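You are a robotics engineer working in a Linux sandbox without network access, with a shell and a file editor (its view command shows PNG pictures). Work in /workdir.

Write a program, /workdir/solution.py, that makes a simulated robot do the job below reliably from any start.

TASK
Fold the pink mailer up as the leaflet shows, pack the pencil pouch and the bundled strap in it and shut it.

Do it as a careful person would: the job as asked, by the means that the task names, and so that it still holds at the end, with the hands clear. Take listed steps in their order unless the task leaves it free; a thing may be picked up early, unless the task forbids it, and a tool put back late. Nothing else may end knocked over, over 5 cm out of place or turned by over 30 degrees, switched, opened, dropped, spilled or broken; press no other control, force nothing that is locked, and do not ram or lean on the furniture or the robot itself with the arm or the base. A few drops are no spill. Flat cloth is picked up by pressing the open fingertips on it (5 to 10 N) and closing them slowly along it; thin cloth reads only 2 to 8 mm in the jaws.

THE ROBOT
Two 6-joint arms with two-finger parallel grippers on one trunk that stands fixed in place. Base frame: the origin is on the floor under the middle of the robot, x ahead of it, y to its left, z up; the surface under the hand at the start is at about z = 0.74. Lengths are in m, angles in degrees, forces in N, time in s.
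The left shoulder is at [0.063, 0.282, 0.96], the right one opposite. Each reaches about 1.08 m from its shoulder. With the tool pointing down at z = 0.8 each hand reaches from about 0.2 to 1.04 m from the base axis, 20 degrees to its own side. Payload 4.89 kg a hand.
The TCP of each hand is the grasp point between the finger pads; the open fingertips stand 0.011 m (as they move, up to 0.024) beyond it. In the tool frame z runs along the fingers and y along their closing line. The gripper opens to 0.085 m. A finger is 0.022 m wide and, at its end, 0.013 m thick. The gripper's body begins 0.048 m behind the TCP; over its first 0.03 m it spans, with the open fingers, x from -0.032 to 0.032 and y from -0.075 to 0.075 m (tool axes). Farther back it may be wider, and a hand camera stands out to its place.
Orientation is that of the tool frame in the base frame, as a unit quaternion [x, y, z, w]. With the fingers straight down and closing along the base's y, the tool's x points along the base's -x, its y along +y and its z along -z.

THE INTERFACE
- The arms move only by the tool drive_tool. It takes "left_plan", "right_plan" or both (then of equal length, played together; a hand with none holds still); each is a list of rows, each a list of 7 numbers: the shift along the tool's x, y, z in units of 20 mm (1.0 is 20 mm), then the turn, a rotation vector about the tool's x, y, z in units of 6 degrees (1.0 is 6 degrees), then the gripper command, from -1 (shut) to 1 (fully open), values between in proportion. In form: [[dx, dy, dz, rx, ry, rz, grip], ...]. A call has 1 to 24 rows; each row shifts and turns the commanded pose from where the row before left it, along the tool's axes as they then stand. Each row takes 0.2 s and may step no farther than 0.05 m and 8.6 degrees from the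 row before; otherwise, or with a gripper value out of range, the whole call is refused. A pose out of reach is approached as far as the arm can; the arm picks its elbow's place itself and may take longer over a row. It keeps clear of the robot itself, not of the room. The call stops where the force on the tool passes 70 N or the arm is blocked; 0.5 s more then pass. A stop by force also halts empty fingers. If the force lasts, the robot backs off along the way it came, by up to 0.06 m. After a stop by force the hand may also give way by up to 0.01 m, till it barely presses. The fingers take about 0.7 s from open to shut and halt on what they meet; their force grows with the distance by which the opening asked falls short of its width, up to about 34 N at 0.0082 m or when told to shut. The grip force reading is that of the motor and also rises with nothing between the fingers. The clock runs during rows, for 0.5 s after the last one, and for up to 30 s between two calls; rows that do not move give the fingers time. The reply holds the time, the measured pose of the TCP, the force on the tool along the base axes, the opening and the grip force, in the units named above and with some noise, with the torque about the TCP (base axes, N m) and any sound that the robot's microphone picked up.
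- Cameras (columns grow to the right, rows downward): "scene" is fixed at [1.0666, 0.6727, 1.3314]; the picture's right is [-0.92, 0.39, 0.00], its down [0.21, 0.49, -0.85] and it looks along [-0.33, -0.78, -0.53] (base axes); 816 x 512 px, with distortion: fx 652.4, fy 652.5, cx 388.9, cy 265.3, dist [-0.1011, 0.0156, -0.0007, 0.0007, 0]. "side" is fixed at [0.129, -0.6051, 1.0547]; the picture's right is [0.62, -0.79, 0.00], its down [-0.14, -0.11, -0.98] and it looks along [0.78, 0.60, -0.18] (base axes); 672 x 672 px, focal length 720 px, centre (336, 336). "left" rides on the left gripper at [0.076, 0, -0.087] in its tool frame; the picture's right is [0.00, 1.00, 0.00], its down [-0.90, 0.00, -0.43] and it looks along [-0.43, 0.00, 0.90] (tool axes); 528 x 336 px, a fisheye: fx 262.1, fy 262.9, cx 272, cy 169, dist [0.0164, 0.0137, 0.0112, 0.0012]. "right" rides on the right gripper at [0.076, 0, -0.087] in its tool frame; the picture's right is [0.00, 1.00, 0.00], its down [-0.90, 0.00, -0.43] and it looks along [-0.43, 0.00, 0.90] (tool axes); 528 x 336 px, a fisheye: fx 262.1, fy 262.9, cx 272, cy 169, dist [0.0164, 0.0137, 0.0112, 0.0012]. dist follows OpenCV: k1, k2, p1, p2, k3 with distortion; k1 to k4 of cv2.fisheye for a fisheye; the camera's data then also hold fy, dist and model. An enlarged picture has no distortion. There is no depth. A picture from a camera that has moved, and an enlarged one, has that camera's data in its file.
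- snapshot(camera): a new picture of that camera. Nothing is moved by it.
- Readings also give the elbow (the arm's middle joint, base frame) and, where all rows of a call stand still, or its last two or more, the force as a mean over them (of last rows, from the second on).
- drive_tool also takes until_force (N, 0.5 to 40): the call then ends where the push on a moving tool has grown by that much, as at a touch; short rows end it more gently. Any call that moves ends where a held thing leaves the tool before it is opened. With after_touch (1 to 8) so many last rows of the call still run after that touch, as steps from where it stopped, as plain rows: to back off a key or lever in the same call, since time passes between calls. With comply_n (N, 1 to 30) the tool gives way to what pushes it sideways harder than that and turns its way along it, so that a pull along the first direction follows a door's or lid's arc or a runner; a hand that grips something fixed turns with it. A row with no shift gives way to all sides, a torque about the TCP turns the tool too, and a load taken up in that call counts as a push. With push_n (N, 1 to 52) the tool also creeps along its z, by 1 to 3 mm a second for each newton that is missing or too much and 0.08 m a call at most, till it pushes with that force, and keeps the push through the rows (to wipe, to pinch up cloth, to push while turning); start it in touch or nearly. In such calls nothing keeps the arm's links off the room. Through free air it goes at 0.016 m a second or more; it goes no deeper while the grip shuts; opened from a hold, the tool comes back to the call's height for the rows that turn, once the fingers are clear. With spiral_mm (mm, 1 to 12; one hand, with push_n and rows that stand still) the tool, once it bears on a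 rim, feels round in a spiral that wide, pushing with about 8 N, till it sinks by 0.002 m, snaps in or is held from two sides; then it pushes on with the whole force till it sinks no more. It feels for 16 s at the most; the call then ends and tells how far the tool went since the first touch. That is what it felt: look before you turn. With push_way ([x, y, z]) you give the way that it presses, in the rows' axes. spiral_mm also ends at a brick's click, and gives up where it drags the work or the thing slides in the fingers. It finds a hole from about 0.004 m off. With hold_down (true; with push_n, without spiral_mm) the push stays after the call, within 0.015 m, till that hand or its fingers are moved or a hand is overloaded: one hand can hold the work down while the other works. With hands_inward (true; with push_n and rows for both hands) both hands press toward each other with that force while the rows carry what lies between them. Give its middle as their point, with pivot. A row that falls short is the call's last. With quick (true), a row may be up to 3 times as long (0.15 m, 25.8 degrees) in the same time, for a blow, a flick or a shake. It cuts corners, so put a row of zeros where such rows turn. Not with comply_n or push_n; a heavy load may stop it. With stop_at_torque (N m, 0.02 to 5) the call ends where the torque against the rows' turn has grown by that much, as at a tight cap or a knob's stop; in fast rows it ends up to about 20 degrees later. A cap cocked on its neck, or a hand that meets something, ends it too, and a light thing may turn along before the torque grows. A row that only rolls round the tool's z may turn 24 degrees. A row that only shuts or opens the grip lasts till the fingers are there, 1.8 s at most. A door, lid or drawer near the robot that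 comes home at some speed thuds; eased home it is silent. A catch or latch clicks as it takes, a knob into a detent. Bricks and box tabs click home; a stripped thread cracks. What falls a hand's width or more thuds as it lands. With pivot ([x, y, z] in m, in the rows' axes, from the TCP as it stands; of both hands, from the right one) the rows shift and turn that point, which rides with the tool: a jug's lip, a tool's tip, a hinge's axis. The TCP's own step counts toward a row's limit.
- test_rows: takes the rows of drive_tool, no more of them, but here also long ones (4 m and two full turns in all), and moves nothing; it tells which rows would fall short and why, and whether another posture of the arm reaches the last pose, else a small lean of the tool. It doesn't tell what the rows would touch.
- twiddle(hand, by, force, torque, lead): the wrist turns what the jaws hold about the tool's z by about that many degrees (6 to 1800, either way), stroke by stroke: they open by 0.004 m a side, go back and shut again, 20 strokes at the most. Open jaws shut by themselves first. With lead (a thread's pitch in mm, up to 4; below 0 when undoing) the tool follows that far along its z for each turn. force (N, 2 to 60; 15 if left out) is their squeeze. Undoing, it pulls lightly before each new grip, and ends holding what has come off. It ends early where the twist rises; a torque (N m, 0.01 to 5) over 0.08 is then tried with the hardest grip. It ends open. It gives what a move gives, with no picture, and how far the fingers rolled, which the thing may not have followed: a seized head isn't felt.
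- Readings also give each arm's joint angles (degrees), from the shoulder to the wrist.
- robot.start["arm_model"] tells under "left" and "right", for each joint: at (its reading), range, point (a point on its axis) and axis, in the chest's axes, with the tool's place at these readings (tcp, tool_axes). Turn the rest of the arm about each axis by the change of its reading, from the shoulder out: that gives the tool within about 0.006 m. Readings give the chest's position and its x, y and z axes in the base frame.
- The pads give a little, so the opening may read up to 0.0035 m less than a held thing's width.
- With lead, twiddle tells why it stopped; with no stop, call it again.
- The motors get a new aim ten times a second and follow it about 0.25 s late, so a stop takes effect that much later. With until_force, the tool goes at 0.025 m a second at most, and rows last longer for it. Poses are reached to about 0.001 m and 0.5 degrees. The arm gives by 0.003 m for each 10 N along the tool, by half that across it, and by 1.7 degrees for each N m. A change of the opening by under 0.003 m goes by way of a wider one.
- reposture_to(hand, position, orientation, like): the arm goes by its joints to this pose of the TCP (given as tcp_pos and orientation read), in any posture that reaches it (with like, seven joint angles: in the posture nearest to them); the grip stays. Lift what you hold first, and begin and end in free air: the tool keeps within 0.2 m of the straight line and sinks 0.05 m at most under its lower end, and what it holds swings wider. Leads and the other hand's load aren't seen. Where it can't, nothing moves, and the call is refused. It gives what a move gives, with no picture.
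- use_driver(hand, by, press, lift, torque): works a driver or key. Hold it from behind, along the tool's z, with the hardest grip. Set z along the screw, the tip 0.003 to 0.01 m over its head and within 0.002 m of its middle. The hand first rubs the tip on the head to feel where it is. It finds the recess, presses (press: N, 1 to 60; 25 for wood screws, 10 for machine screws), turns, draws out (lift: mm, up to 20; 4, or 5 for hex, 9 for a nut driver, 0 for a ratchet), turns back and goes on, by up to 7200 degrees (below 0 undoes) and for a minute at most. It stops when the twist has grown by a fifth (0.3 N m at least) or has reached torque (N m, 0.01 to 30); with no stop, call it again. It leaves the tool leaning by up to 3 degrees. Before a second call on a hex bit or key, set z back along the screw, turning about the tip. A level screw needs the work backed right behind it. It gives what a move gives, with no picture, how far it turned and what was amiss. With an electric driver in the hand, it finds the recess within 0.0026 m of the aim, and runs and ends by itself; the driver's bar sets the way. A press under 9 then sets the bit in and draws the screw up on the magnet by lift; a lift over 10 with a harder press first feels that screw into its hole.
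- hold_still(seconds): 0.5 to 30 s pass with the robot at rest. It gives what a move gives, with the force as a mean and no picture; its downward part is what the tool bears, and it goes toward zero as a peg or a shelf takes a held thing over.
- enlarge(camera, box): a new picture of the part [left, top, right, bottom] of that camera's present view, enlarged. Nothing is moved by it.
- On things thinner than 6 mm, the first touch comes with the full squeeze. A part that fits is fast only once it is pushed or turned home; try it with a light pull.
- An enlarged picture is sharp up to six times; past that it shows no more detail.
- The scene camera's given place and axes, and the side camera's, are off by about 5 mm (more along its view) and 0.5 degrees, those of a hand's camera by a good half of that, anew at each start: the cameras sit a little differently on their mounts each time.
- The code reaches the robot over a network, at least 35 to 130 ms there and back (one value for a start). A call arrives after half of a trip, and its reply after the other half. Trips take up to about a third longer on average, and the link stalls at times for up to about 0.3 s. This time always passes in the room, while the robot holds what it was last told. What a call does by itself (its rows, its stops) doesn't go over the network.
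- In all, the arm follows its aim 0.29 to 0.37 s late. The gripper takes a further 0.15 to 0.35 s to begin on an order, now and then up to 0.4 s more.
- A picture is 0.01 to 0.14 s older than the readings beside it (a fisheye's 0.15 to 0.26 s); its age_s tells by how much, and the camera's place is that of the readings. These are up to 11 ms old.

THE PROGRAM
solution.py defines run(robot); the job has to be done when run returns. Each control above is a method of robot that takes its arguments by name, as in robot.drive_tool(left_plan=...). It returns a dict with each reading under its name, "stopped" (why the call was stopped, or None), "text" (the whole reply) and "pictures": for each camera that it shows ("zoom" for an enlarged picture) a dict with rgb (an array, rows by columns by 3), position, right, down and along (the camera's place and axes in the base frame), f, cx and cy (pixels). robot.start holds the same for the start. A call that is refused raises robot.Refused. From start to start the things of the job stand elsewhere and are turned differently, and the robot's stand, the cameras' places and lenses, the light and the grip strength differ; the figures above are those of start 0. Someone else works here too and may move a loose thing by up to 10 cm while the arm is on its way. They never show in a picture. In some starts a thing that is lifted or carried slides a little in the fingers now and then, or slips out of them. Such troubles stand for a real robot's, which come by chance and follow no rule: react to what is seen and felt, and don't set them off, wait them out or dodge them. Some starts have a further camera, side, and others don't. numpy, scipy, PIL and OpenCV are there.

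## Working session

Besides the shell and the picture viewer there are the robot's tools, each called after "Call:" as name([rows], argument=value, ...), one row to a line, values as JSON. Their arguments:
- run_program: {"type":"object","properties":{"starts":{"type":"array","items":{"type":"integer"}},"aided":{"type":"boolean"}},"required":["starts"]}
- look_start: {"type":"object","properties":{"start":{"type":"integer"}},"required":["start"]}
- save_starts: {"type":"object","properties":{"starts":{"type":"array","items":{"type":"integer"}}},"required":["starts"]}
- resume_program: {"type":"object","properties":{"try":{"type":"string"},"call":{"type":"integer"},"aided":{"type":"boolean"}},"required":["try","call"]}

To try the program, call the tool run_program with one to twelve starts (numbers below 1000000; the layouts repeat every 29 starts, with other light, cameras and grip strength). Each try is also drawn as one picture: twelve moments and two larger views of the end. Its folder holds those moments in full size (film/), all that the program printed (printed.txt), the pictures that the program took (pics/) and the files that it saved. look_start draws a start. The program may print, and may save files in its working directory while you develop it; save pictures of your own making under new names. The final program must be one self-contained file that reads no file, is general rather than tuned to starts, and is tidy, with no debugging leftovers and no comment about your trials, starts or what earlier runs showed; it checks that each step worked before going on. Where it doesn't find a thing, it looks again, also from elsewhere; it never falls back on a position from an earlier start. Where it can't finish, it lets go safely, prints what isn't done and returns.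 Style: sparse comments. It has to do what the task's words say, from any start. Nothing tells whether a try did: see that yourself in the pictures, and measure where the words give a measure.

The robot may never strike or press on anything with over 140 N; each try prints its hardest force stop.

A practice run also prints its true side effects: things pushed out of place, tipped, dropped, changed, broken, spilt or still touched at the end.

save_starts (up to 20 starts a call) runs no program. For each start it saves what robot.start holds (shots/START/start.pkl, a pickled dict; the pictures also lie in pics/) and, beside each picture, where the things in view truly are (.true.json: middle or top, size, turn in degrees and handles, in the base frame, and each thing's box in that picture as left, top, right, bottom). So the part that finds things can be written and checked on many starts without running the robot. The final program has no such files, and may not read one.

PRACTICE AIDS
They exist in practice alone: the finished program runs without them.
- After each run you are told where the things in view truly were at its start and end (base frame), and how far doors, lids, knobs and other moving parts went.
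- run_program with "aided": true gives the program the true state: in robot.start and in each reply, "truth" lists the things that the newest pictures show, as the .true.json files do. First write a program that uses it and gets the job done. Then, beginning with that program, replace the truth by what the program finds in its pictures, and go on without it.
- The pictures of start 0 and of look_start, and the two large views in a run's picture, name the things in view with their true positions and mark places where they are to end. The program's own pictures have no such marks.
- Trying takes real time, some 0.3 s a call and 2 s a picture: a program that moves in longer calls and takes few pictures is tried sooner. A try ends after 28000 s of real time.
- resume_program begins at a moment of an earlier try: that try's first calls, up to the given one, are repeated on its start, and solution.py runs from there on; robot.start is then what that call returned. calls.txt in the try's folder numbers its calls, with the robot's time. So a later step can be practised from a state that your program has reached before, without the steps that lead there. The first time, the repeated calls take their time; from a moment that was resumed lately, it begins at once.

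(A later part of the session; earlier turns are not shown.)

Call:
run_program(starts=[30,39,43,45,58,62,65,67], aided=true)

```text
start 30: the program ran to its end; ended at 674 s after 322 calls; force stops 0; side effects: none; picture: runs/071_start30/film.png
truly, at the start (base frame, m): pink mailer middle [0.562, -0.038, 0.741], turned -44.0 degrees; pencil pouch middle [0.57, 0.246, 0.749], turned 22.0 degrees; pink mailer inside top [0.565, -0.035, 0.743], turned -44.0 degrees; bundled strap middle [0.868, -0.075, 0.748], turned -49.0 degrees; leaflet middle [0.892, 0.229, 0.873], turned -44.0 degrees; pink mailer tuck flap middle [0.731, 0.138, 0.741], turned to -0.0 degrees (shut 90.0, open 0.0); pink mailer left lid wing middle [0.604, 0.152, 0.741], turned to 0.0 degrees (shut 90.0, open 0.0); pink mailer right front ear middle [0.586, -0.174, 0.741], turned to -0.0 degrees (shut 90.0, open 0.0); pink mailer right inner wall middle [0.696, -0.166, 0.741], turned to 0.0 degrees (shut 90.0, open 0.0); pink mailer lid middle [0.677, 0.082, 0.741], turned to -0.0 degrees (shut 90.0, open 0.0); pink mailer right wall top middle [0.673, -0.144, 0.741], turned to 0.0 degrees (shut 90.0, open 0.0); pink mailer right outer wall middle [0.649, -0.121, 0.741], turned to -0.0 degrees (shut 90.0, open 0.0); pivot pin middle [0.838, -0.321, 0.763], turned -45.0 degrees; pink mailer left back ear middle [0.539, 0.099, 0.741], turned to 0.0 degrees (shut 90.0, open 0.0); pink mailer back wall middle [0.62, 0.023, 0.741], turned to -0.0 degrees (shut 90.0, open 0.0); pink mailer front wall middle [0.505, -0.098, 0.741], turned to 0.0 degrees (shut 90.0, open 0.0)
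truly, at the end (base frame, m): pink mailer middle [0.52, -0.041, 0.741], turned -73.0 degrees; pencil pouch middle [0.51, -0.038, 0.752], turned -73.0 degrees; pink mailer inside top [0.523, -0.04, 0.743], turned -73.0 degrees; bundled strap middle [0.512, -0.044, 0.769], turned -73.0 degrees; pink mailer left wall top middle [0.495, 0.043, 0.8], turned to 94.1 degrees (shut 90.0, open 0.0); pink mailer right wall top middle [0.545, -0.125, 0.801], turned to 90.4 degrees (shut 90.0, open 0.0); pink mailer left outer wall middle [0.494, 0.046, 0.771], turned to 89.6 degrees (shut 90.0, open 0.0); pink mailer left front ear middle [0.464, 0.034, 0.771], turned to 89.4 degrees (shut 90.0, open 0.0); pink mailer right front ear middle [0.514, -0.134, 0.771], turned to 89.4 degrees (shut 90.0, open 0.0); pink mailer right outer wall middle [0.546, -0.128, 0.771], turned to 89.5 degrees (shut 90.0, open 0.0); pink mailer left lid wing middle [0.497, 0.036, 0.777], turned to 88.8 degrees (shut 90.0, open 0.0); pink mailer left inner wall middle [0.496, 0.04, 0.771], turned to 85.4 degrees (shut 90.0, open 0.0); pink mailer right lid wing middle [0.543, -0.117, 0.777], turned to 89.9 degrees (shut 90.0, open 0.0); pink mailer right inner wall middle [0.544, -0.121, 0.771], turned to 88.9 degrees (shut 90.0, open 0.0); pink mailer left back ear middle [0.523, 0.052, 0.769], turned to 89.5 degrees (shut 90.0, open 0.0); pink mailer right back ear middle [0.573, -0.116, 0.769], turned to 89.5 degrees (shut 90.0, open 0.0)
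truly, parts that move: pink mailer tuck flap turns from 90 (shut) to 0 (open) degrees: -0 at the start, -0 to 115.1 on the way, 88.2 at the end; pink mailer left lid wing turns from 90 (shut) to 0 (open) degrees: 0 at the start, -0.7 to 161.1 on the way, 88.8 at the end; pink mailer right front ear turns from 90 (shut) to 0 (open) degrees: -0 at the start, -1.1 to 152.5 on the way, 89.4 at the end; pink mailer right inner wall turns from 90 (shut) to 0 (open) degrees: 0 at the start, 0 to 107.7 on the way, 88.9 at the end; pink mailer lid turns from 90 (shut) to 0 (open) degrees: -0 at the start, -5.9 to 95.7 on the way, 91.2 at the end; pink mailer right wall top turns from 90 (shut) to 0 (open) degrees: 0 at the start, 0 to 93.6 on the way, 90.4 at the end; pink mailer right outer wall turns from 90 (shut) to 0 (open) degrees: -0 at the start, -0.2 to 90.4 on the way, 89.5 at the end; pink mailer left back ear turns from 90 (shut) to 0 (open) degrees: 0 at the start, -27 to 150.2 on the way, 89.5 at the end
done box -0.5 1.4 y-0.4 t0 | lfe=89 lbe=90 lw=89 lo=90 lt=94 li=85 rfe=89 rbe=90 rw=90 ro=90 rt=90 ri=89 wing z [0.777, 0.777]

start 39: the program ran to its end; ended at 671 s after 325 calls; force stops 0; side effects: none; picture: runs/071_start39/film.png
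truly, at the start (base frame, m): pink mailer middle [0.638, -0.105, 0.741], turned -21.0 degrees; pencil pouch middle [0.588, 0.25, 0.749], turned 11.0 degrees; pink mailer inside top [0.639, -0.101, 0.743], turned -21.0 degrees; bundled strap middle [0.905, -0.101, 0.748], turned 78.0 degrees; pink mailer right front ear middle [0.712, -0.221, 0.741], turned to -0.0 degrees (shut 90.0, open 0.0); leaflet middle [0.837, 0.279, 0.873], turned -42.0 degrees; pivot pin middle [0.838, -0.321, 0.763], turned -45.0 degrees; pink mailer left lid wing middle [0.603, 0.086, 0.741], turned to 0.0 degrees (shut 90.0, open 0.0); pink mailer tuck flap middle [0.725, 0.123, 0.741], turned to -0.0 degrees (shut 90.0, open 0.0); pink mailer front wall middle [0.608, -0.182, 0.741], turned to 0.0 degrees (shut 90.0, open 0.0); ball grip middle [0.898, -0.381, 0.758], turned -45.0 degrees; return spring middle [0.888, -0.272, 0.755], turned -45.0 degrees; pink mailer right outer wall middle [0.75, -0.148, 0.741], turned to -0.0 degrees (shut 90.0, open 0.0); pink mailer lid middle [0.697, 0.05, 0.741], turned to -0.0 degrees (shut 90.0, open 0.0); pink mailer right wall top middle [0.781, -0.16, 0.741], turned to 0.0 degrees (shut 90.0, open 0.0); pink mailer right inner wall middle [0.811, -0.171, 0.741], turned to 0.0 degrees (shut 90.0, open 0.0)
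truly, at the end (base frame, m): pink mailer middle [0.547, -0.06, 0.741], turned -76.0 degrees; pencil pouch middle [0.539, -0.058, 0.752], turned -76.0 degrees; pink mailer inside top [0.551, -0.059, 0.743], turned -76.0 degrees; bundled strap middle [0.54, -0.063, 0.769], turned 104.0 degrees; pink mailer right wall top middle [0.568, -0.145, 0.8], turned to 93.5 degrees (shut 90.0, open 0.0); pink mailer left wall top middle [0.525, 0.025, 0.8], turned to 91.2 degrees (shut 90.0, open 0.0); pink mailer right outer wall middle [0.569, -0.148, 0.771], turned to 89.5 degrees (shut 90.0, open 0.0); pink mailer right front ear middle [0.537, -0.153, 0.771], turned to 89.4 degrees (shut 90.0, open 0.0); pink mailer left outer wall middle [0.525, 0.028, 0.771], turned to 89.5 degrees (shut 90.0, open 0.0); pink mailer left front ear middle [0.494, 0.017, 0.771], turned to 89.4 degrees (shut 90.0, open 0.0); pink mailer right lid wing middle [0.567, -0.137, 0.777], turned to 89.0 degrees (shut 90.0, open 0.0); pink mailer right inner wall middle [0.567, -0.141, 0.771], turned to 85.8 degrees (shut 90.0, open 0.0); pink mailer left lid wing middle [0.528, 0.017, 0.777], turned to 89.7 degrees (shut 90.0, open 0.0); pink mailer left inner wall middle [0.526, 0.021, 0.771], turned to 88.1 degrees (shut 90.0, open 0.0); pink mailer right back ear middle [0.597, -0.138, 0.769], turned to 89.5 degrees (shut 90.0, open 0.0); pink mailer left back ear middle [0.554, 0.032, 0.769], turned to 89.5 degrees (shut 90.0, open 0.0)
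truly, parts that move: pink mailer right front ear turns from 90 (shut) to 0 (open) degrees: -0 at the start, -1.3 to 160.3 on the way, 89.4 at the end; pink mailer left lid wing turns from 90 (shut) to 0 (open) degrees: 0 at the start, 0 to 172 on the way, 89.7 at the end; pink mailer tuck flap turns from 90 (shut) to 0 (open) degrees: -0 at the start, -0 to 115.7 on the way, 88.2 at the end; pink mailer front wall turns from 90 (shut) to 0 (open) degrees: 0 at the start, 0 to 97.3 on the way, 86.4 at the end; pink mailer right outer wall turns from 90 (shut) to 0 (open) degrees: -0 at the start, -0.1 to 90.4 on the way, 89.5 at the end; pink mailer lid turns from 90 (shut) to 0 (open) degrees: -0 at the start, -5.1 to 96.5 on the way, 91.3 at the end; pink mailer right wall top turns from 90 (shut) to 0 (open) degrees: 0 at the start, 0 to 95 on the way, 93.5 at the end; pink mailer right inner wall turns from 90 (shut) to 0 (open) degrees: 0 at the start, 0 to 105.5 on the way, 85.8 at the end
done box 0.3 -0.0 y0.1 t0 | lfe=89 lbe=90 lw=90 lo=90 lt=91 li=88 rfe=89 rbe=90 rw=89 ro=90 rt=94 ri=86 wing z [0.777, 0.777]

start 43: the program ran to its end; ended at 708 s after 334 calls; force stops 0; side effects: none; picture: runs/071_start43/film.png
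truly, at the start (base frame, m): pink mailer middle [0.594, -0.061, 0.741], turned -59.0 degrees; pencil pouch middle [0.602, 0.24, 0.749], turned 114.0 degrees; pink mailer inside top [0.598, -0.059, 0.743], turned -59.0 degrees; bundled strap middle [0.925, -0.064, 0.748], turned 174.0 degrees; pink mailer right front ear middle [0.581, -0.199, 0.741], turned to -0.0 degrees (shut 90.0, open 0.0); pink mailer right inner wall middle [0.689, -0.221, 0.741], turned to 0.0 degrees (shut 90.0, open 0.0); pink mailer right wall top middle [0.673, -0.193, 0.741], turned to 0.0 degrees (shut 90.0, open 0.0); pink mailer right outer wall middle [0.656, -0.165, 0.741], turned to -0.0 degrees (shut 90.0, open 0.0); pink mailer left inner wall middle [0.499, 0.098, 0.741], turned to 0.0 degrees (shut 90.0, open 0.0); pink mailer left wall top middle [0.516, 0.07, 0.741], turned to 0.0 degrees (shut 90.0, open 0.0); pink mailer left back ear middle [0.608, 0.076, 0.741], turned to 0.0 degrees (shut 90.0, open 0.0); pink mailer left outer wall middle [0.532, 0.042, 0.741], turned to -0.0 degrees (shut 90.0, open 0.0); pink mailer front wall middle [0.523, -0.104, 0.741], turned to 0.0 degrees (shut 90.0, open 0.0); pink mailer left lid wing middle [0.685, 0.111, 0.741], turned to 0.0 degrees (shut 90.0, open 0.0); pink mailer right back ear middle [0.722, -0.115, 0.741], turned to 0.0 degrees (shut 90.0, open 0.0); pink mailer left front ear middle [0.467, -0.008, 0.741], turned to -0.0 degrees (shut 90.0, open 0.0)
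truly, at the end (base frame, m): pink mailer middle [0.534, -0.052, 0.741], turned -76.0 degrees; pencil pouch middle [0.527, -0.053, 0.752], turned -76.0 degrees; pink mailer inside top [0.538, -0.051, 0.743], turned -76.0 degrees; bundled strap middle [0.526, -0.052, 0.769], turned -76.0 degrees; pink mailer left wall top middle [0.513, 0.033, 0.8], turned to 91.1 degrees (shut 90.0, open 0.0); pink mailer right wall top middle [0.556, -0.137, 0.8], turned to 91.1 degrees (shut 90.0, open 0.0); pink mailer left outer wall middle [0.512, 0.036, 0.771], turned to 89.5 degrees (shut 90.0, open 0.0); pink mailer right outer wall middle [0.556, -0.141, 0.771], turned to 89.5 degrees (shut 90.0, open 0.0); pink mailer right front ear middle [0.525, -0.145, 0.771], turned to 89.4 degrees (shut 90.0, open 0.0); pink mailer left front ear middle [0.482, 0.025, 0.771], turned to 89.4 degrees (shut 90.0, open 0.0); pink mailer right lid wing middle [0.554, -0.13, 0.777], turned to 89.0 degrees (shut 90.0, open 0.0); pink mailer left lid wing middle [0.515, 0.025, 0.777], turned to 90.6 degrees (shut 90.0, open 0.0); pink mailer left inner wall middle [0.514, 0.029, 0.771], turned to 88.2 degrees (shut 90.0, open 0.0); pink mailer right inner wall middle [0.555, -0.134, 0.771], turned to 88.2 degrees (shut 90.0, open 0.0); pink mailer left back ear middle [0.541, 0.04, 0.769], turned to 89.5 degrees (shut 90.0, open 0.0); pink mailer right back ear middle [0.584, -0.13, 0.769], turned to 89.5 degrees (shut 90.0, open 0.0)
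truly, parts that move: pink mailer right front ear turns from 90 (shut) to 0 (open) degrees: -0 at the start, -1.1 to 148.3 on the way, 89.4 at the end; pink mailer right inner wall turns from 90 (shut) to 0 (open) degrees: 0 at the start, 0 to 108.9 on the way, 88.2 at the end; pink mailer right wall top turns from 90 (shut) to 0 (open) degrees: 0 at the start, 0 to 93.2 on the way, 91.1 at the end; pink mailer right outer wall turns from 90 (shut) to 0 (open) degrees: -0 at the start, -0.1 to 90.4 on the way, 89.5 at the end; pink mailer left inner wall turns from 90 (shut) to 0 (open) degrees: 0 at the start, 0 to 109 on the way, 88.2 at the end; pink mailer left wall top turns from 90 (shut) to 0 (open) degrees: 0 at the start, 0 to 93.8 on the way, 91.1 at the end; pink mailer left back ear turns from 90 (shut) to 0 (open) degrees: 0 at the start, -27.5 to 153.9 on the way, 89.5 at the end; pink mailer left outer wall turns from 90 (shut) to 0 (open) degrees: -0 at the start, -0 to 90.4 on the way, 89.5 at the end
done box -0.8 -0.6 y0.3 t0 | lfe=89 lbe=90 lw=91 lo=90 lt=91 li=88 rfe=89 rbe=90 rw=89 ro=90 rt=91 ri=88 wing z [0.777, 0.777]

start 45: the program ran to its end; ended at 512 s after 249 calls; force stops 0; side effects: none; picture: runs/071_start45/film.png
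truly, at the start (base frame, m): pink mailer middle [0.673, -0.091, 0.741], turned -14.0 degrees; pencil pouch middle [0.601, 0.253, 0.749], turned -33.0 degrees; pink mailer inside top [0.674, -0.087, 0.743], turned -14.0 degrees; bundled strap middle [0.945, -0.077, 0.748], turned -135.0 degrees; pink mailer left lid wing middle [0.615, 0.094, 0.741], turned to 0.0 degrees (shut 90.0, open 0.0); pink mailer left back ear middle [0.585, 0.015, 0.741], turned to 0.0 degrees (shut 90.0, open 0.0); pink mailer left front ear middle [0.545, -0.144, 0.741], turned to -0.0 degrees (shut 90.0, open 0.0); pink mailer front wall middle [0.653, -0.172, 0.741], turned to 0.0 degrees (shut 90.0, open 0.0); pink mailer tuck flap middle [0.732, 0.145, 0.741], turned to -0.0 degrees (shut 90.0, open 0.0); pink mailer lid middle [0.713, 0.069, 0.741], turned to -0.0 degrees (shut 90.0, open 0.0); pink mailer left inner wall middle [0.493, -0.046, 0.741], turned to 0.0 degrees (shut 90.0, open 0.0); pink mailer left wall top middle [0.524, -0.054, 0.741], turned to 0.0 degrees (shut 90.0, open 0.0); pink mailer left outer wall middle [0.556, -0.062, 0.741], turned to -0.0 degrees (shut 90.0, open 0.0); pink mailer back wall middle [0.693, -0.01, 0.741], turned to -0.0 degrees (shut 90.0, open 0.0); pink mailer right front ear middle [0.761, -0.198, 0.741], turned to -0.0 degrees (shut 90.0, open 0.0); leaflet middle [0.877, 0.233, 0.873], turned -50.0 degrees
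truly, at the end (base frame, m): pink mailer middle [0.531, -0.038, 0.741], turned -75.0 degrees; pencil pouch middle [0.523, -0.035, 0.752], turned -76.0 degrees; pink mailer inside top [0.535, -0.037, 0.743], turned -75.0 degrees; bundled strap middle [0.89, -0.043, 0.748], turned -131.0 degrees; press ram middle [0.944, -0.216, 0.791], turned -45.0 degrees; pink mailer left lid wing middle [0.564, 0.075, 0.853], turned to 1.3 degrees (shut 90.0, open 0.0); lower die middle [0.985, -0.257, 0.762], turned -45.0 degrees; press lever middle [1.051, -0.212, 0.752], turned -45.0 degrees; pink mailer left wall top middle [0.509, 0.047, 0.8], turned to 92.9 degrees (shut 90.0, open 0.0); die block middle [0.984, -0.255, 0.751], turned -45.0 degrees; return spring middle [0.887, -0.272, 0.755], turned -45.0 degrees; depth stop middle [1.023, -0.295, 0.771], turned -45.0 degrees; pink mailer left outer wall middle [0.508, 0.05, 0.771], turned to 89.5 degrees (shut 90.0, open 0.0); leaflet middle [1.205, -0.096, 0.873], turned -45.0 degrees; pink mailer left front ear middle [0.478, 0.039, 0.771], turned to 89.4 degrees (shut 90.0, open 0.0); pink mailer left inner wall middle [0.51, 0.043, 0.771], turned to 86.4 degrees (shut 90.0, open 0.0)
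truly, parts that move: pink mailer left lid wing turns from 90 (shut) to 0 (open) degrees: 0 at the start, 0 to 2.2 on the way, 1.3 at the end; pink mailer left back ear turns from 90 (shut) to 0 (open) degrees: 0 at the start, -30.5 to 150.8 on the way, 89.4 at the end; pink mailer left front ear turns from 90 (shut) to 0 (open) degrees: -0 at the start, -1.1 to 152.6 on the way, 89.4 at the end; pink mailer front wall turns from 90 (shut) to 0 (open) degrees: 0 at the start, 0 to 96.6 on the way, 86.2 at the end; pink mailer tuck flap turns from 90 (shut) to 0 (open) degrees: -0 at the start, -0 to 1.4 on the way, 1.1 at the end; pink mailer lid turns from 90 (shut) to 0 (open) degrees: -0 at the start, -0.1 to 7.4 on the way, 0.8 at the end; pink mailer left inner wall turns from 90 (shut) to 0 (open) degrees: 0 at the start, 0 to 109 on the way, 86.4 at the end; pink mailer left wall top turns from 90 (shut) to 0 (open) degrees: 0 at the start, 0 to 94.1 on the way, 92.9 at the end
TROUBLE #239 the right hand does not hold what it should ['<lambda>:776', 'pack:1239', 'pick:1215', 'pinch:680'] box -0.2 0.4 y0.5 t0 | lfe=89 lbe=89 lo=90 lt=93 li=86

start 58: the program ran to its end; ended at 710 s after 332 calls; force stops 0; side effects: none; picture: runs/071_start58/film.png
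truly, at the start (base frame, m): pink mailer middle [0.734, -0.047, 0.741], turned -104.0 degrees; pencil pouch middle [0.993, 0.095, 0.749], turned 93.0 degrees; pink mailer inside top [0.738, -0.048, 0.743], turned -104.0 degrees; bundled strap middle [0.948, -0.297, 0.748], turned -100.0 degrees; pink mailer right inner wall middle [0.688, -0.227, 0.741], turned to 0.0 degrees (shut 90.0, open 0.0); pink mailer right wall top middle [0.696, -0.196, 0.741], turned to 0.0 degrees (shut 90.0, open 0.0); pink mailer right outer wall middle [0.704, -0.164, 0.741], turned to -0.0 degrees (shut 90.0, open 0.0); pivot pin middle [0.715, -0.47, 0.763], turned -90.0 degrees; pink mailer right front ear middle [0.627, -0.134, 0.741], turned to -0.0 degrees (shut 90.0, open 0.0); pink mailer right back ear middle [0.786, -0.175, 0.741], turned to 0.0 degrees (shut 90.0, open 0.0); return spring middle [0.785, -0.47, 0.755], turned -90.0 degrees; pink mailer left front ear middle [0.682, 0.081, 0.741], turned to -0.0 degrees (shut 90.0, open 0.0); pink mailer left inner wall middle [0.78, 0.133, 0.741], turned to 0.0 degrees (shut 90.0, open 0.0); pink mailer left wall top middle [0.772, 0.102, 0.741], turned to 0.0 degrees (shut 90.0, open 0.0); press ram middle [0.865, -0.47, 0.791], turned -90.0 degrees; ball grip middle [0.715, -0.555, 0.758], turned -90.0 degrees
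truly, at the end (base frame, m): pink mailer middle [0.664, -0.022, 0.741], turned -91.0 degrees; pencil pouch middle [0.657, -0.016, 0.752], turned 90.0 degrees; pink mailer inside top [0.668, -0.022, 0.743], turned -91.0 degrees; bundled strap middle [0.658, -0.022, 0.769], turned -91.0 degrees; pink mailer right wall top middle [0.663, -0.109, 0.8], turned to 91.3 degrees (shut 90.0, open 0.0); pink mailer left wall top middle [0.665, 0.066, 0.8], turned to 91.7 degrees (shut 90.0, open 0.0); pink mailer right outer wall middle [0.663, -0.113, 0.771], turned to 89.5 degrees (shut 90.0, open 0.0); pink mailer right front ear middle [0.631, -0.109, 0.771], turned to 89.4 degrees (shut 90.0, open 0.0); pink mailer left front ear middle [0.633, 0.066, 0.771], turned to 89.4 degrees (shut 90.0, open 0.0); pink mailer left outer wall middle [0.665, 0.07, 0.771], turned to 89.5 degrees (shut 90.0, open 0.0); pink mailer right lid wing middle [0.664, -0.101, 0.777], turned to 90.3 degrees (shut 90.0, open 0.0); pink mailer right inner wall middle [0.664, -0.105, 0.771], turned to 88.0 degrees (shut 90.0, open 0.0); pink mailer left inner wall middle [0.665, 0.062, 0.771], turned to 87.6 degrees (shut 90.0, open 0.0); pink mailer left lid wing middle [0.666, 0.057, 0.777], turned to 91.6 degrees (shut 90.0, open 0.0); pink mailer right back ear middle [0.693, -0.109, 0.769], turned to 89.5 degrees (shut 90.0, open 0.0); pink mailer left back ear middle [0.695, 0.066, 0.769], turned to 89.5 degrees (shut 90.0, open 0.0)
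truly, parts that move: pink mailer right inner wall turns from 90 (shut) to 0 (open) degrees: 0 at the start, 0 to 109.1 on the way, 88 at the end; pink mailer right wall top turns from 90 (shut) to 0 (open) degrees: 0 at the start, 0 to 94.1 on the way, 91.3 at the end; pink mailer right outer wall turns from 90 (shut) to 0 (open) degrees: -0 at the start, -0 to 90.4 on the way, 89.5 at the end; pink mailer right front ear turns from 90 (shut) to 0 (open) degrees: -0 at the start, -1.1 to 148.5 on the way, 89.4 at the end; pink mailer right back ear turns from 90 (shut) to 0 (open) degrees: 0 at the start, -27.5 to 147.2 on the way, 89.5 at the end; pink mailer left front ear turns from 90 (shut) to 0 (open) degrees: -0 at the start, -1.1 to 151.7 on the way, 89.4 at the end; pink mailer left inner wall turns from 90 (shut) to 0 (open) degrees: 0 at the start, 0 to 109.7 on the way, 87.6 at the end; pink mailer left wall top turns from 90 (shut) to 0 (open) degrees: 0 at the start, 0 to 93.5 on the way, 91.7 at the end
done box 0.5 -1.0 y0.1 t0 | lfe=89 lbe=90 lw=92 lo=90 lt=92 li=88 rfe=89 rbe=90 rw=90 ro=90 rt=91 ri=88 wing z [0.777, 0.777]

start 62: the program ran to its end; ended at 714 s after 353 calls; force stops 0; side effects: none; picture: runs/071_start62/film.png
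truly, at the start (base frame, m): pink mailer middle [0.708, 0.157, 0.741], turned -88.0 degrees; pencil pouch middle [0.968, 0.32, 0.749], turned -81.0 degrees; pink mailer inside top [0.712, 0.158, 0.743], turned -88.0 degrees; bundled strap middle [0.988, -0.068, 0.748], turned 99.0 degrees; pink mailer left front ear middle [0.622, 0.265, 0.741], turned to -0.0 degrees (shut 90.0, open 0.0); pink mailer left inner wall middle [0.701, 0.343, 0.741], turned to 0.0 degrees (shut 90.0, open 0.0); pink mailer left wall top middle [0.702, 0.311, 0.741], turned to 0.0 degrees (shut 90.0, open 0.0); pink mailer left outer wall middle [0.703, 0.278, 0.741], turned to -0.0 degrees (shut 90.0, open 0.0); pink mailer front wall middle [0.625, 0.154, 0.741], turned to 0.0 degrees (shut 90.0, open 0.0); pink mailer left back ear middle [0.786, 0.272, 0.741], turned to 0.0 degrees (shut 90.0, open 0.0); pink mailer back wall middle [0.792, 0.161, 0.741], turned to -0.0 degrees (shut 90.0, open 0.0); pink mailer right front ear middle [0.631, 0.043, 0.741], turned to -0.0 degrees (shut 90.0, open 0.0)
truly, at the end (base frame, m): pink mailer middle [0.667, 0.093, 0.741], turned -87.0 degrees; pencil pouch middle [0.663, 0.097, 0.752], turned -87.0 degrees; pink mailer inside top [0.671, 0.094, 0.743], turned -87.0 degrees; bundled strap middle [0.663, 0.092, 0.769], turned -86.0 degrees; pink mailer right wall top middle [0.673, 0.006, 0.801], turned to 90.4 degrees (shut 90.0, open 0.0); pink mailer left wall top middle [0.662, 0.181, 0.8], turned to 91.0 degrees (shut 90.0, open 0.0); pink mailer right outer wall middle [0.673, 0.003, 0.771], turned to 89.5 degrees (shut 90.0, open 0.0); pink mailer right front ear middle [0.64, 0.004, 0.771], turned to 89.4 degrees (shut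 90.0, open 0.0); pink mailer left outer wall middle [0.662, 0.184, 0.771], turned to 89.5 degrees (shut 90.0, open 0.0); pink mailer left front ear middle [0.63, 0.179, 0.771], turned to 89.4 degrees (shut 90.0, open 0.0); pivot pin middle [0.715, -0.27, 0.763], turned -90.0 degrees; pink mailer right lid wing middle [0.673, 0.014, 0.777], turned to 89.3 degrees (shut 90.0, open 0.0); pink mailer right inner wall middle [0.672, 0.01, 0.771], turned to 88.9 degrees (shut 90.0, open 0.0); pink mailer left lid wing middle [0.663, 0.173, 0.777], turned to 90.3 degrees (shut 90.0, open 0.0); pink mailer left inner wall middle [0.662, 0.177, 0.771], turned to 88.3 degrees (shut 90.0, open 0.0); pink mailer right back ear middle [0.702, 0.008, 0.769], turned to 89.5 degrees (shut 90.0, open 0.0)
truly, parts that move: pink mailer left front ear turns from 90 (shut) to 0 (open) degrees: -0 at the start, -1.2 to 150.4 on the way, 89.4 at the end; pink mailer left inner wall turns from 90 (shut) to 0 (open) degrees: 0 at the start, 0 to 101.8 on the way, 88.3 at the end; pink mailer left wall top turns from 90 (shut) to 0 (open) degrees: 0 at the start, 0 to 93.2 on the way, 91 at the end; pink mailer left outer wall turns from 90 (shut) to 0 (open) degrees: -0 at the start, -0 to 90.4 on the way, 89.5 at the end; pink mailer front wall turns from 90 (shut) to 0 (open) degrees: 0 at the start, 0 to 98 on the way, 86.1 at the end; pink mailer left back ear turns from 90 (shut) to 0 (open) degrees: 0 at the start, -28.6 to 145.7 on the way, 89.5 at the end; pink mailer back wall turns from 90 (shut) to 0 (open) degrees: -0 at the start, -0 to 151.4 on the way, 91.3 at the end; pink mailer right front ear turns from 90 (shut) to 0 (open) degrees: -0 at the start, -1.2 to 147 on the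 way, 89.4 at the end
done box 1.0 -4.1 y-0.4 t0 | lfe=89 lw=90 lo=90 lt=91 li=88 rfe=89 rbe=90 rw=89 ro=90 rt=90 ri=89 wing z [0.777, 0.777]

start 65: the program ran to its end; ended at 687 s after 324 calls; force stops 0; side effects: none; picture: runs/071_start65/film.png
truly, at the start (base frame, m): pink mailer middle [0.736, 0.051, 0.741], turned -123.0 degrees; pencil pouch middle [0.969, 0.155, 0.749], turned 41.0 degrees; pink mailer inside top [0.739, 0.049, 0.743], turned -123.0 degrees; bundled strap middle [0.888, -0.235, 0.748], turned 152.0 degrees; pink mailer left front ear middle [0.727, 0.189, 0.741], turned to -0.0 degrees (shut 90.0, open 0.0); pink mailer front wall middle [0.666, 0.097, 0.741], turned to 0.0 degrees (shut 90.0, open 0.0); pink mailer left outer wall middle [0.801, 0.152, 0.741], turned to -0.0 degrees (shut 90.0, open 0.0); pink mailer left wall top middle [0.819, 0.18, 0.741], turned to 0.0 degrees (shut 90.0, open 0.0); pink mailer right front ear middle [0.606, 0.003, 0.741], turned to -0.0 degrees (shut 90.0, open 0.0); pink mailer left inner wall middle [0.837, 0.207, 0.741], turned to 0.0 degrees (shut 90.0, open 0.0); pink mailer right outer wall middle [0.67, -0.05, 0.741], turned to -0.0 degrees (shut 90.0, open 0.0); pink mailer left back ear middle [0.865, 0.1, 0.741], turned to 0.0 degrees (shut 90.0, open 0.0); pink mailer back wall middle [0.806, 0.006, 0.741], turned to -0.0 degrees (shut 90.0, open 0.0); pink mailer right wall top middle [0.652, -0.077, 0.741], turned to 0.0 degrees (shut 90.0, open 0.0); pink mailer right inner wall middle [0.635, -0.104, 0.741], turned to 0.0 degrees (shut 90.0, open 0.0); ball grip middle [0.715, -0.505, 0.758], turned -90.0 degrees
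truly, at the end (base frame, m): pink mailer middle [0.662, -0.01, 0.741], turned -85.0 degrees; pencil pouch middle [0.659, -0.016, 0.752], turned -85.0 degrees; pink mailer inside top [0.666, -0.01, 0.743], turned -85.0 degrees; bundled strap middle [0.655, -0.008, 0.769], turned -85.0 degrees; pink mailer right wall top middle [0.669, -0.097, 0.8], turned to 90.6 degrees (shut 90.0, open 0.0); pink mailer left wall top middle [0.655, 0.078, 0.8], turned to 91.8 degrees (shut 90.0, open 0.0); pink mailer right outer wall middle [0.669, -0.101, 0.771], turned to 89.5 degrees (shut 90.0, open 0.0); pink mailer right front ear middle [0.637, -0.1, 0.771], turned to 89.4 degrees (shut 90.0, open 0.0); pink mailer left outer wall middle [0.654, 0.081, 0.771], turned to 89.5 degrees (shut 90.0, open 0.0); pink mailer left front ear middle [0.623, 0.075, 0.771], turned to 89.4 degrees (shut 90.0, open 0.0); pink mailer right lid wing middle [0.669, -0.089, 0.777], turned to 89.9 degrees (shut 90.0, open 0.0); pink mailer right inner wall middle [0.669, -0.094, 0.771], turned to 88.7 degrees (shut 90.0, open 0.0); pink mailer left lid wing middle [0.656, 0.07, 0.777], turned to 89.0 degrees (shut 90.0, open 0.0); pink mailer left inner wall middle [0.655, 0.074, 0.771], turned to 87.5 degrees (shut 90.0, open 0.0); pink mailer right back ear middle [0.699, -0.095, 0.769], turned to 89.5 degrees (shut 90.0, open 0.0); pink mailer left back ear middle [0.684, 0.08, 0.769], turned to 89.5 degrees (shut 90.0, open 0.0)
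truly, parts that move: pink mailer left front ear turns from 90 (shut) to 0 (open) degrees: -0 at the start, -1.3 to 150.4 on the way, 89.4 at the end; pink mailer front wall turns from 90 (shut) to 0 (open) degrees: 0 at the start, 0 to 96.9 on the way, 86.9 at the end; pink mailer left outer wall turns from 90 (shut) to 0 (open) degrees: -0 at the start, -0.1 to 90.4 on the way, 89.5 at the end; pink mailer left wall top turns from 90 (shut) to 0 (open) degrees: 0 at the start, 0 to 94 on the way, 91.8 at the end; pink mailer right front ear turns from 90 (shut) to 0 (open) degrees: -0 at the start, -1.3 to 152.6 on the way, 89.4 at the end; pink mailer left inner wall turns from 90 (shut) to 0 (open) degrees: 0 at the start, 0 to 103 on the way, 87.5 at the end; pink mailer right outer wall turns from 90 (shut) to 0 (open) degrees: -0 at the start, -0 to 90.4 on the way, 89.5 at the end; pink mailer left back ear turns from 90 (shut) to 0 (open) degrees: 0 at the start, -25.7 to 145.7 on the way, 89.5 at the end
done box 1.2 -0.7 y-0.3 t0 | lfe=89 lbe=90 lw=89 lo=90 lt=92 li=88 rfe=89 rbe=90 rw=90 ro=90 rt=91 ri=89 wing z [0.777, 0.777]

start 67: the program ran to its end; ended at 705 s after 349 calls; force stops 0; side effects: none; picture: runs/071_start67/film.png
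truly, at the start (base frame, m): pink mailer middle [0.725, 0.025, 0.741], turned -90.0 degrees; pencil pouch middle [0.868, 0.305, 0.749], turned -35.0 degrees; pink mailer inside top [0.729, 0.025, 0.743], turned -90.0 degrees; bundled strap middle [0.895, -0.174, 0.748], turned -8.0 degrees; pivot pin middle [0.715, -0.27, 0.763], turned -90.0 degrees; pink mailer right inner wall middle [0.726, -0.161, 0.741], turned to 0.0 degrees (shut 90.0, open 0.0); pink mailer right wall top middle [0.726, -0.128, 0.741], turned to 0.0 degrees (shut 90.0, open 0.0); return spring middle [0.785, -0.27, 0.755], turned -90.0 degrees; ball grip middle [0.715, -0.355, 0.758], turned -90.0 degrees; pink mailer right front ear middle [0.644, -0.087, 0.741], turned to -0.0 degrees (shut 90.0, open 0.0); press ram middle [0.865, -0.27, 0.791], turned -90.0 degrees; pink mailer right outer wall middle [0.726, -0.095, 0.741], turned to -0.0 degrees (shut 90.0, open 0.0); pink mailer left inner wall middle [0.724, 0.211, 0.741], turned to 0.0 degrees (shut 90.0, open 0.0); pink mailer left front ear middle [0.642, 0.136, 0.741], turned to -0.0 degrees (shut 90.0, open 0.0); upper die middle [0.785, -0.355, 0.752], turned -90.0 degrees; pink mailer left wall top middle [0.724, 0.178, 0.741], turned to 0.0 degrees (shut 90.0, open 0.0)
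truly, at the end (base frame, m): pink mailer middle [0.67, 0.097, 0.741], turned -89.0 degrees; pencil pouch middle [0.665, 0.1, 0.752], turned -89.0 degrees; pink mailer inside top [0.674, 0.097, 0.743], turned -89.0 degrees; bundled strap middle [0.664, 0.098, 0.769], turned 91.0 degrees; pink mailer right wall top middle [0.671, 0.009, 0.801], turned to 90.4 degrees (shut 90.0, open 0.0); pink mailer left wall top middle [0.67, 0.185, 0.8], turned to 90.6 degrees (shut 90.0, open 0.0); pink mailer right outer wall middle [0.671, 0.006, 0.771], turned to 89.5 degrees (shut 90.0, open 0.0); pink mailer right front ear middle [0.639, 0.009, 0.771], turned to 89.4 degrees (shut 90.0, open 0.0); pink mailer left outer wall middle [0.67, 0.188, 0.771], turned to 89.5 degrees (shut 90.0, open 0.0); pink mailer left front ear middle [0.637, 0.184, 0.771], turned to 89.4 degrees (shut 90.0, open 0.0); pink mailer right lid wing middle [0.672, 0.017, 0.777], turned to 89.7 degrees (shut 90.0, open 0.0); pink mailer right inner wall middle [0.671, 0.013, 0.771], turned to 88.9 degrees (shut 90.0, open 0.0); pink mailer left lid wing middle [0.67, 0.177, 0.777], turned to 89.4 degrees (shut 90.0, open 0.0); pink mailer left inner wall middle [0.67, 0.181, 0.771], turned to 88.7 degrees (shut 90.0, open 0.0); pink mailer right back ear middle [0.701, 0.01, 0.769], turned to 89.5 degrees (shut 90.0, open 0.0); pivot pin middle [0.715, -0.27, 0.763], turned -90.0 degrees
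truly, parts that move: pink mailer right inner wall turns from 90 (shut) to 0 (open) degrees: 0 at the start, 0 to 108.2 on the way, 88.9 at the end; pink mailer right wall top turns from 90 (shut) to 0 (open) degrees: 0 at the start, 0 to 93.5 on the way, 90.4 at the end; pink mailer right front ear turns from 90 (shut) to 0 (open) degrees: -0 at the start, -1.9 to 148.1 on the way, 89.4 at the end; pink mailer right outer wall turns from 90 (shut) to 0 (open) degrees: -0 at the start, -0.1 to 90.4 on the way, 89.5 at the end; pink mailer left inner wall turns from 90 (shut) to 0 (open) degrees: 0 at the start, 0 to 109.4 on the way, 88.7 at the end; pink mailer left front ear turns from 90 (shut) to 0 (open) degrees: -0 at the start, -1.2 to 151.5 on the way, 89.4 at the end; pink mailer left wall top turns from 90 (shut) to 0 (open) degrees: 0 at the start, 0 to 93.7 on the way, 90.6 at the end; pink mailer left outer wall turns from 90 (shut) to 0 (open) degrees: -0 at the start, -0 to 90.4 on the way, 89.5 at the end
done box 1.6 -3.9 y-0.6 t0 | lfe=89 lw=89 lo=90 lt=91 li=89 rfe=89 rbe=90 rw=90 ro=90 rt=90 ri=89 wing z [0.777, 0.777]
```

```bash
cd /workdir; ls runs | tail -20; tail -30 runs/071_start45/log.txt | cut -c1-220
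```

```text
068_start11
068_start3
068_start5
068_start9
069_start12
069_start13
069_start15
069_start16
070_start12
070_start17
070_start18
070_start19
071_start30
071_start39
071_start43
071_start45
071_start58
071_start62
071_start65
071_start67
  #211 pack:1239/pick:1213 l [-262.  139.   12.] w74.0 F [-1. -1. -0.] box 0.2 0.3 y0.2 t0 | lfe=89 lbe=89 lo=90 lt=93 li=86 rfe=89 rbe=89 ro=90 rt=92 ri=87  
  #212 pack:1239/pick:1215 l [-262.  139.    6.] w49.8 F [-0.  0.  0.] box 0.2 0.3 y0.2 t0 | lfe=89 lbe=89 lo=90 lt=93 li=86 rfe=89 rbe=89 ro=90 rt=92 ri=87  
  #213 pack:1239/pick:1215 l [-263.  141.    6.] w49.8 F [2. 0. 6.] box 0.2 0.3 y0.2 t0 | lfe=89 lbe=89 lo=90 lt=93 li=86 rfe=89 rbe=89 ro=90 rt=92 ri=87  
  #214 pack:1239/pick:1216 l [-202.  -24.   94.] w49.8 F [-1. -1.  0.] box 0.2 0.3 y0.2 t0 | f=86 lfe=89 lbe=89 lo=90 lt=93 li=86 rfe=89 ro=90 rt=92  
  #217 pack:1248 l [ -1. -17.  94.] w49.8 F [ 0.  0. -1.] box 0.2 0.3 y0.2 t0 | f=86 b=86 lfe=89 lo=90 lt=93 li=86 rfe=89 ro=90 rt=92 ri=87  
  #218 pack:1250 l [-3. -9. 40.] w49.8 F [ 0. -0. -0.] box 0.2 0.3 y0.2 t0 | f=86 b=86 lfe=89 lbe=89 lo=90 lt=93 li=86 rfe=89 ro=90 rt=92 ri=87  
  #219 pack:1251 l [-3. -7. 26.] w49.8 F [ 0. -0. -0.] box 0.2 0.3 y0.2 t0 | f=86 b=86 lfe=89 lbe=89 lo=90 lt=93 li=86 rfe=89 ro=90 rt=92 ri=87  
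  #220 pack:1252 l [-3. -7. 27.] w57.0 F [-0. -0. -0.] box 0.2 0.3 y0.2 t0 | f=86 b=86 lfe=89 lbe=89 lo=90 lt=93 li=86 rfe=89 ro=90 rt=92 ri=87  
  #221 pack:1253 l [ -4. -20.  98.] w57.0 F [-1. -0. -1.] box 0.2 0.3 y0.6 t0 | f=86 b=86 lfe=89 lo=90 lt=93 li=86 rfe=89 rt=92 ri=87  
  #222 pack:1254/packed:1225 l [ -1. -29. 116.] w85.0 F [ 0. -1. -1.] box 0.2 0.3 y0.2 t0 | f=86 b=86 lfe=89 lo=90 lt=93 li=86 rfe=89 ro=90 rt=92 ri=87  
  #225 pack:1254/packed:1227 l [-199.  -28.  114.] w85.0 F [0. 0. 0.] box 0.2 0.3 y0.2 t0 | f=86 lfe=89 lbe=89 lo=90 lt=93 li=86 rfe=89 ro=90 rt=92  
  #227 pack:1254/packed:1228 l [-220.  -30.  171.] w0.0 F [-0. -0. -0.] box 0.2 0.3 y0.2 t0 | lfe=89 lbe=89 lo=90 lt=93 li=86 rfe=89 rbe=89 ro=90 rt=92 ri=87  
SEE #230 L25 pack:1254/packed:1228 True [0.91] box -0.2 0.4 y0.2 t0 | lfe=89 lbe=89 lo=90 lt=93(90) li=86(90) rfe=89 rbe=89 ro=90 rt=92(90) ri=87(90)
STEP 9 packing the strap #230 t481
  #232 pack:1239/pick:1204/fetch:1183 r [239. 150. 128.] w0.0 F [ 0. -0. -1.] box -0.2 0.4 y0.5 t0 | lfe=89 lbe=89 lo=90 lt=93 li=86 rbe=89 rt=92  
  #233 pack:1239/pick:1204/fetch:1184 r [153. 370. 109.] w85.0 F [ 0.  0. -0.] box -0.2 0.4 y0.5 t0 | lfe=89 lbe=89 lo=90 lt=93 li=86  
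ITEM L26 bundled strap err [-1.3 -1.8] -0 at [142.4 392.2   8. ]
  #236 pack:1239/pick:1212 r [144. 385.  35.] w60.1 F [0. 0. 0.] box -0.2 0.4 y0.5 t0 | lfe=89 lbe=89 lo=90 lt=93 li=86  
  #237 pack:1239/pick:1213 r [139. 393.  11.] w60.1 F [ 1. -0. -1.] box -0.2 0.4 y0.5 t0 | lfe=89 lbe=89 lo=90 lt=93 li=86  
  #238 pack:1239/pick:1215 r [138. 394.   6.] w24.4 F [-0.  0.  0.] box -0.2 0.4 y0.5 t0 | lfe=89 lbe=89 lo=90 lt=93 li=86  
  #239 pack:1239/pick:1215 r [141. 392.   5.] w24.4 F [ 0. -1.  0.] box -0.2 0.4 y0.5 t0 | lfe=89 lbe=89 lo=90 lt=93 li=86  
TROUBLE #239 the right hand does not hold what it should ['<lambda>:776', 'pack:1239', 'pick:1215', 'pinch:680'] box -0.2 0.4 y0.5 t0 | lfe=89 lbe=89 lo=90 lt=93 li=86
TEXT time: 500.5 left_tcp_pos: [0.442, 0.1856, 0.9262] left_orientation: [0.716, -0.556, 0.334, 0.26] left_wrist_force: [0.3, -0.4, -0.3] left_torque: [0.01, 0.02, 0.0] left_opening: 0.0 left_grasp_force: 29.3 left_joint
  #244  l [-221.  -30.  171.] w24.9 F [-0.  0.  0.] box -0.2 0.4 y0.5 t0 | lfe=89 lbe=89 lo=90 lt=93 li=86  
  #245  l [-268.  -29.  210.] w24.9 F [-1. -0. -0.] box -0.2 0.4 y0.5 t0 | lo=90 lt=93  
  #246  l [-268.  -30.  248.] w24.9 F [ 1. -0. -0.] box -0.2 0.4 y0.5 t0 | lo=90 lt=93  
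  #247  r [141. 392.   8.] w50.0 F [0. 0. 0.] box -0.2 0.4 y0.5 t0 | lo=90 lt=93  
  #248  r [148. 379.  66.] w50.0 F [-0.  0. -0.] box -0.2 0.4 y0.5 t0 | lt=93  
  #249  r [145. 384. 214.] w50.0 F [0. 1. 1.] box -0.2 0.4 y0.5 t0 | lfe=89 lo=90 lt=93 li=86  
END real 1364
```

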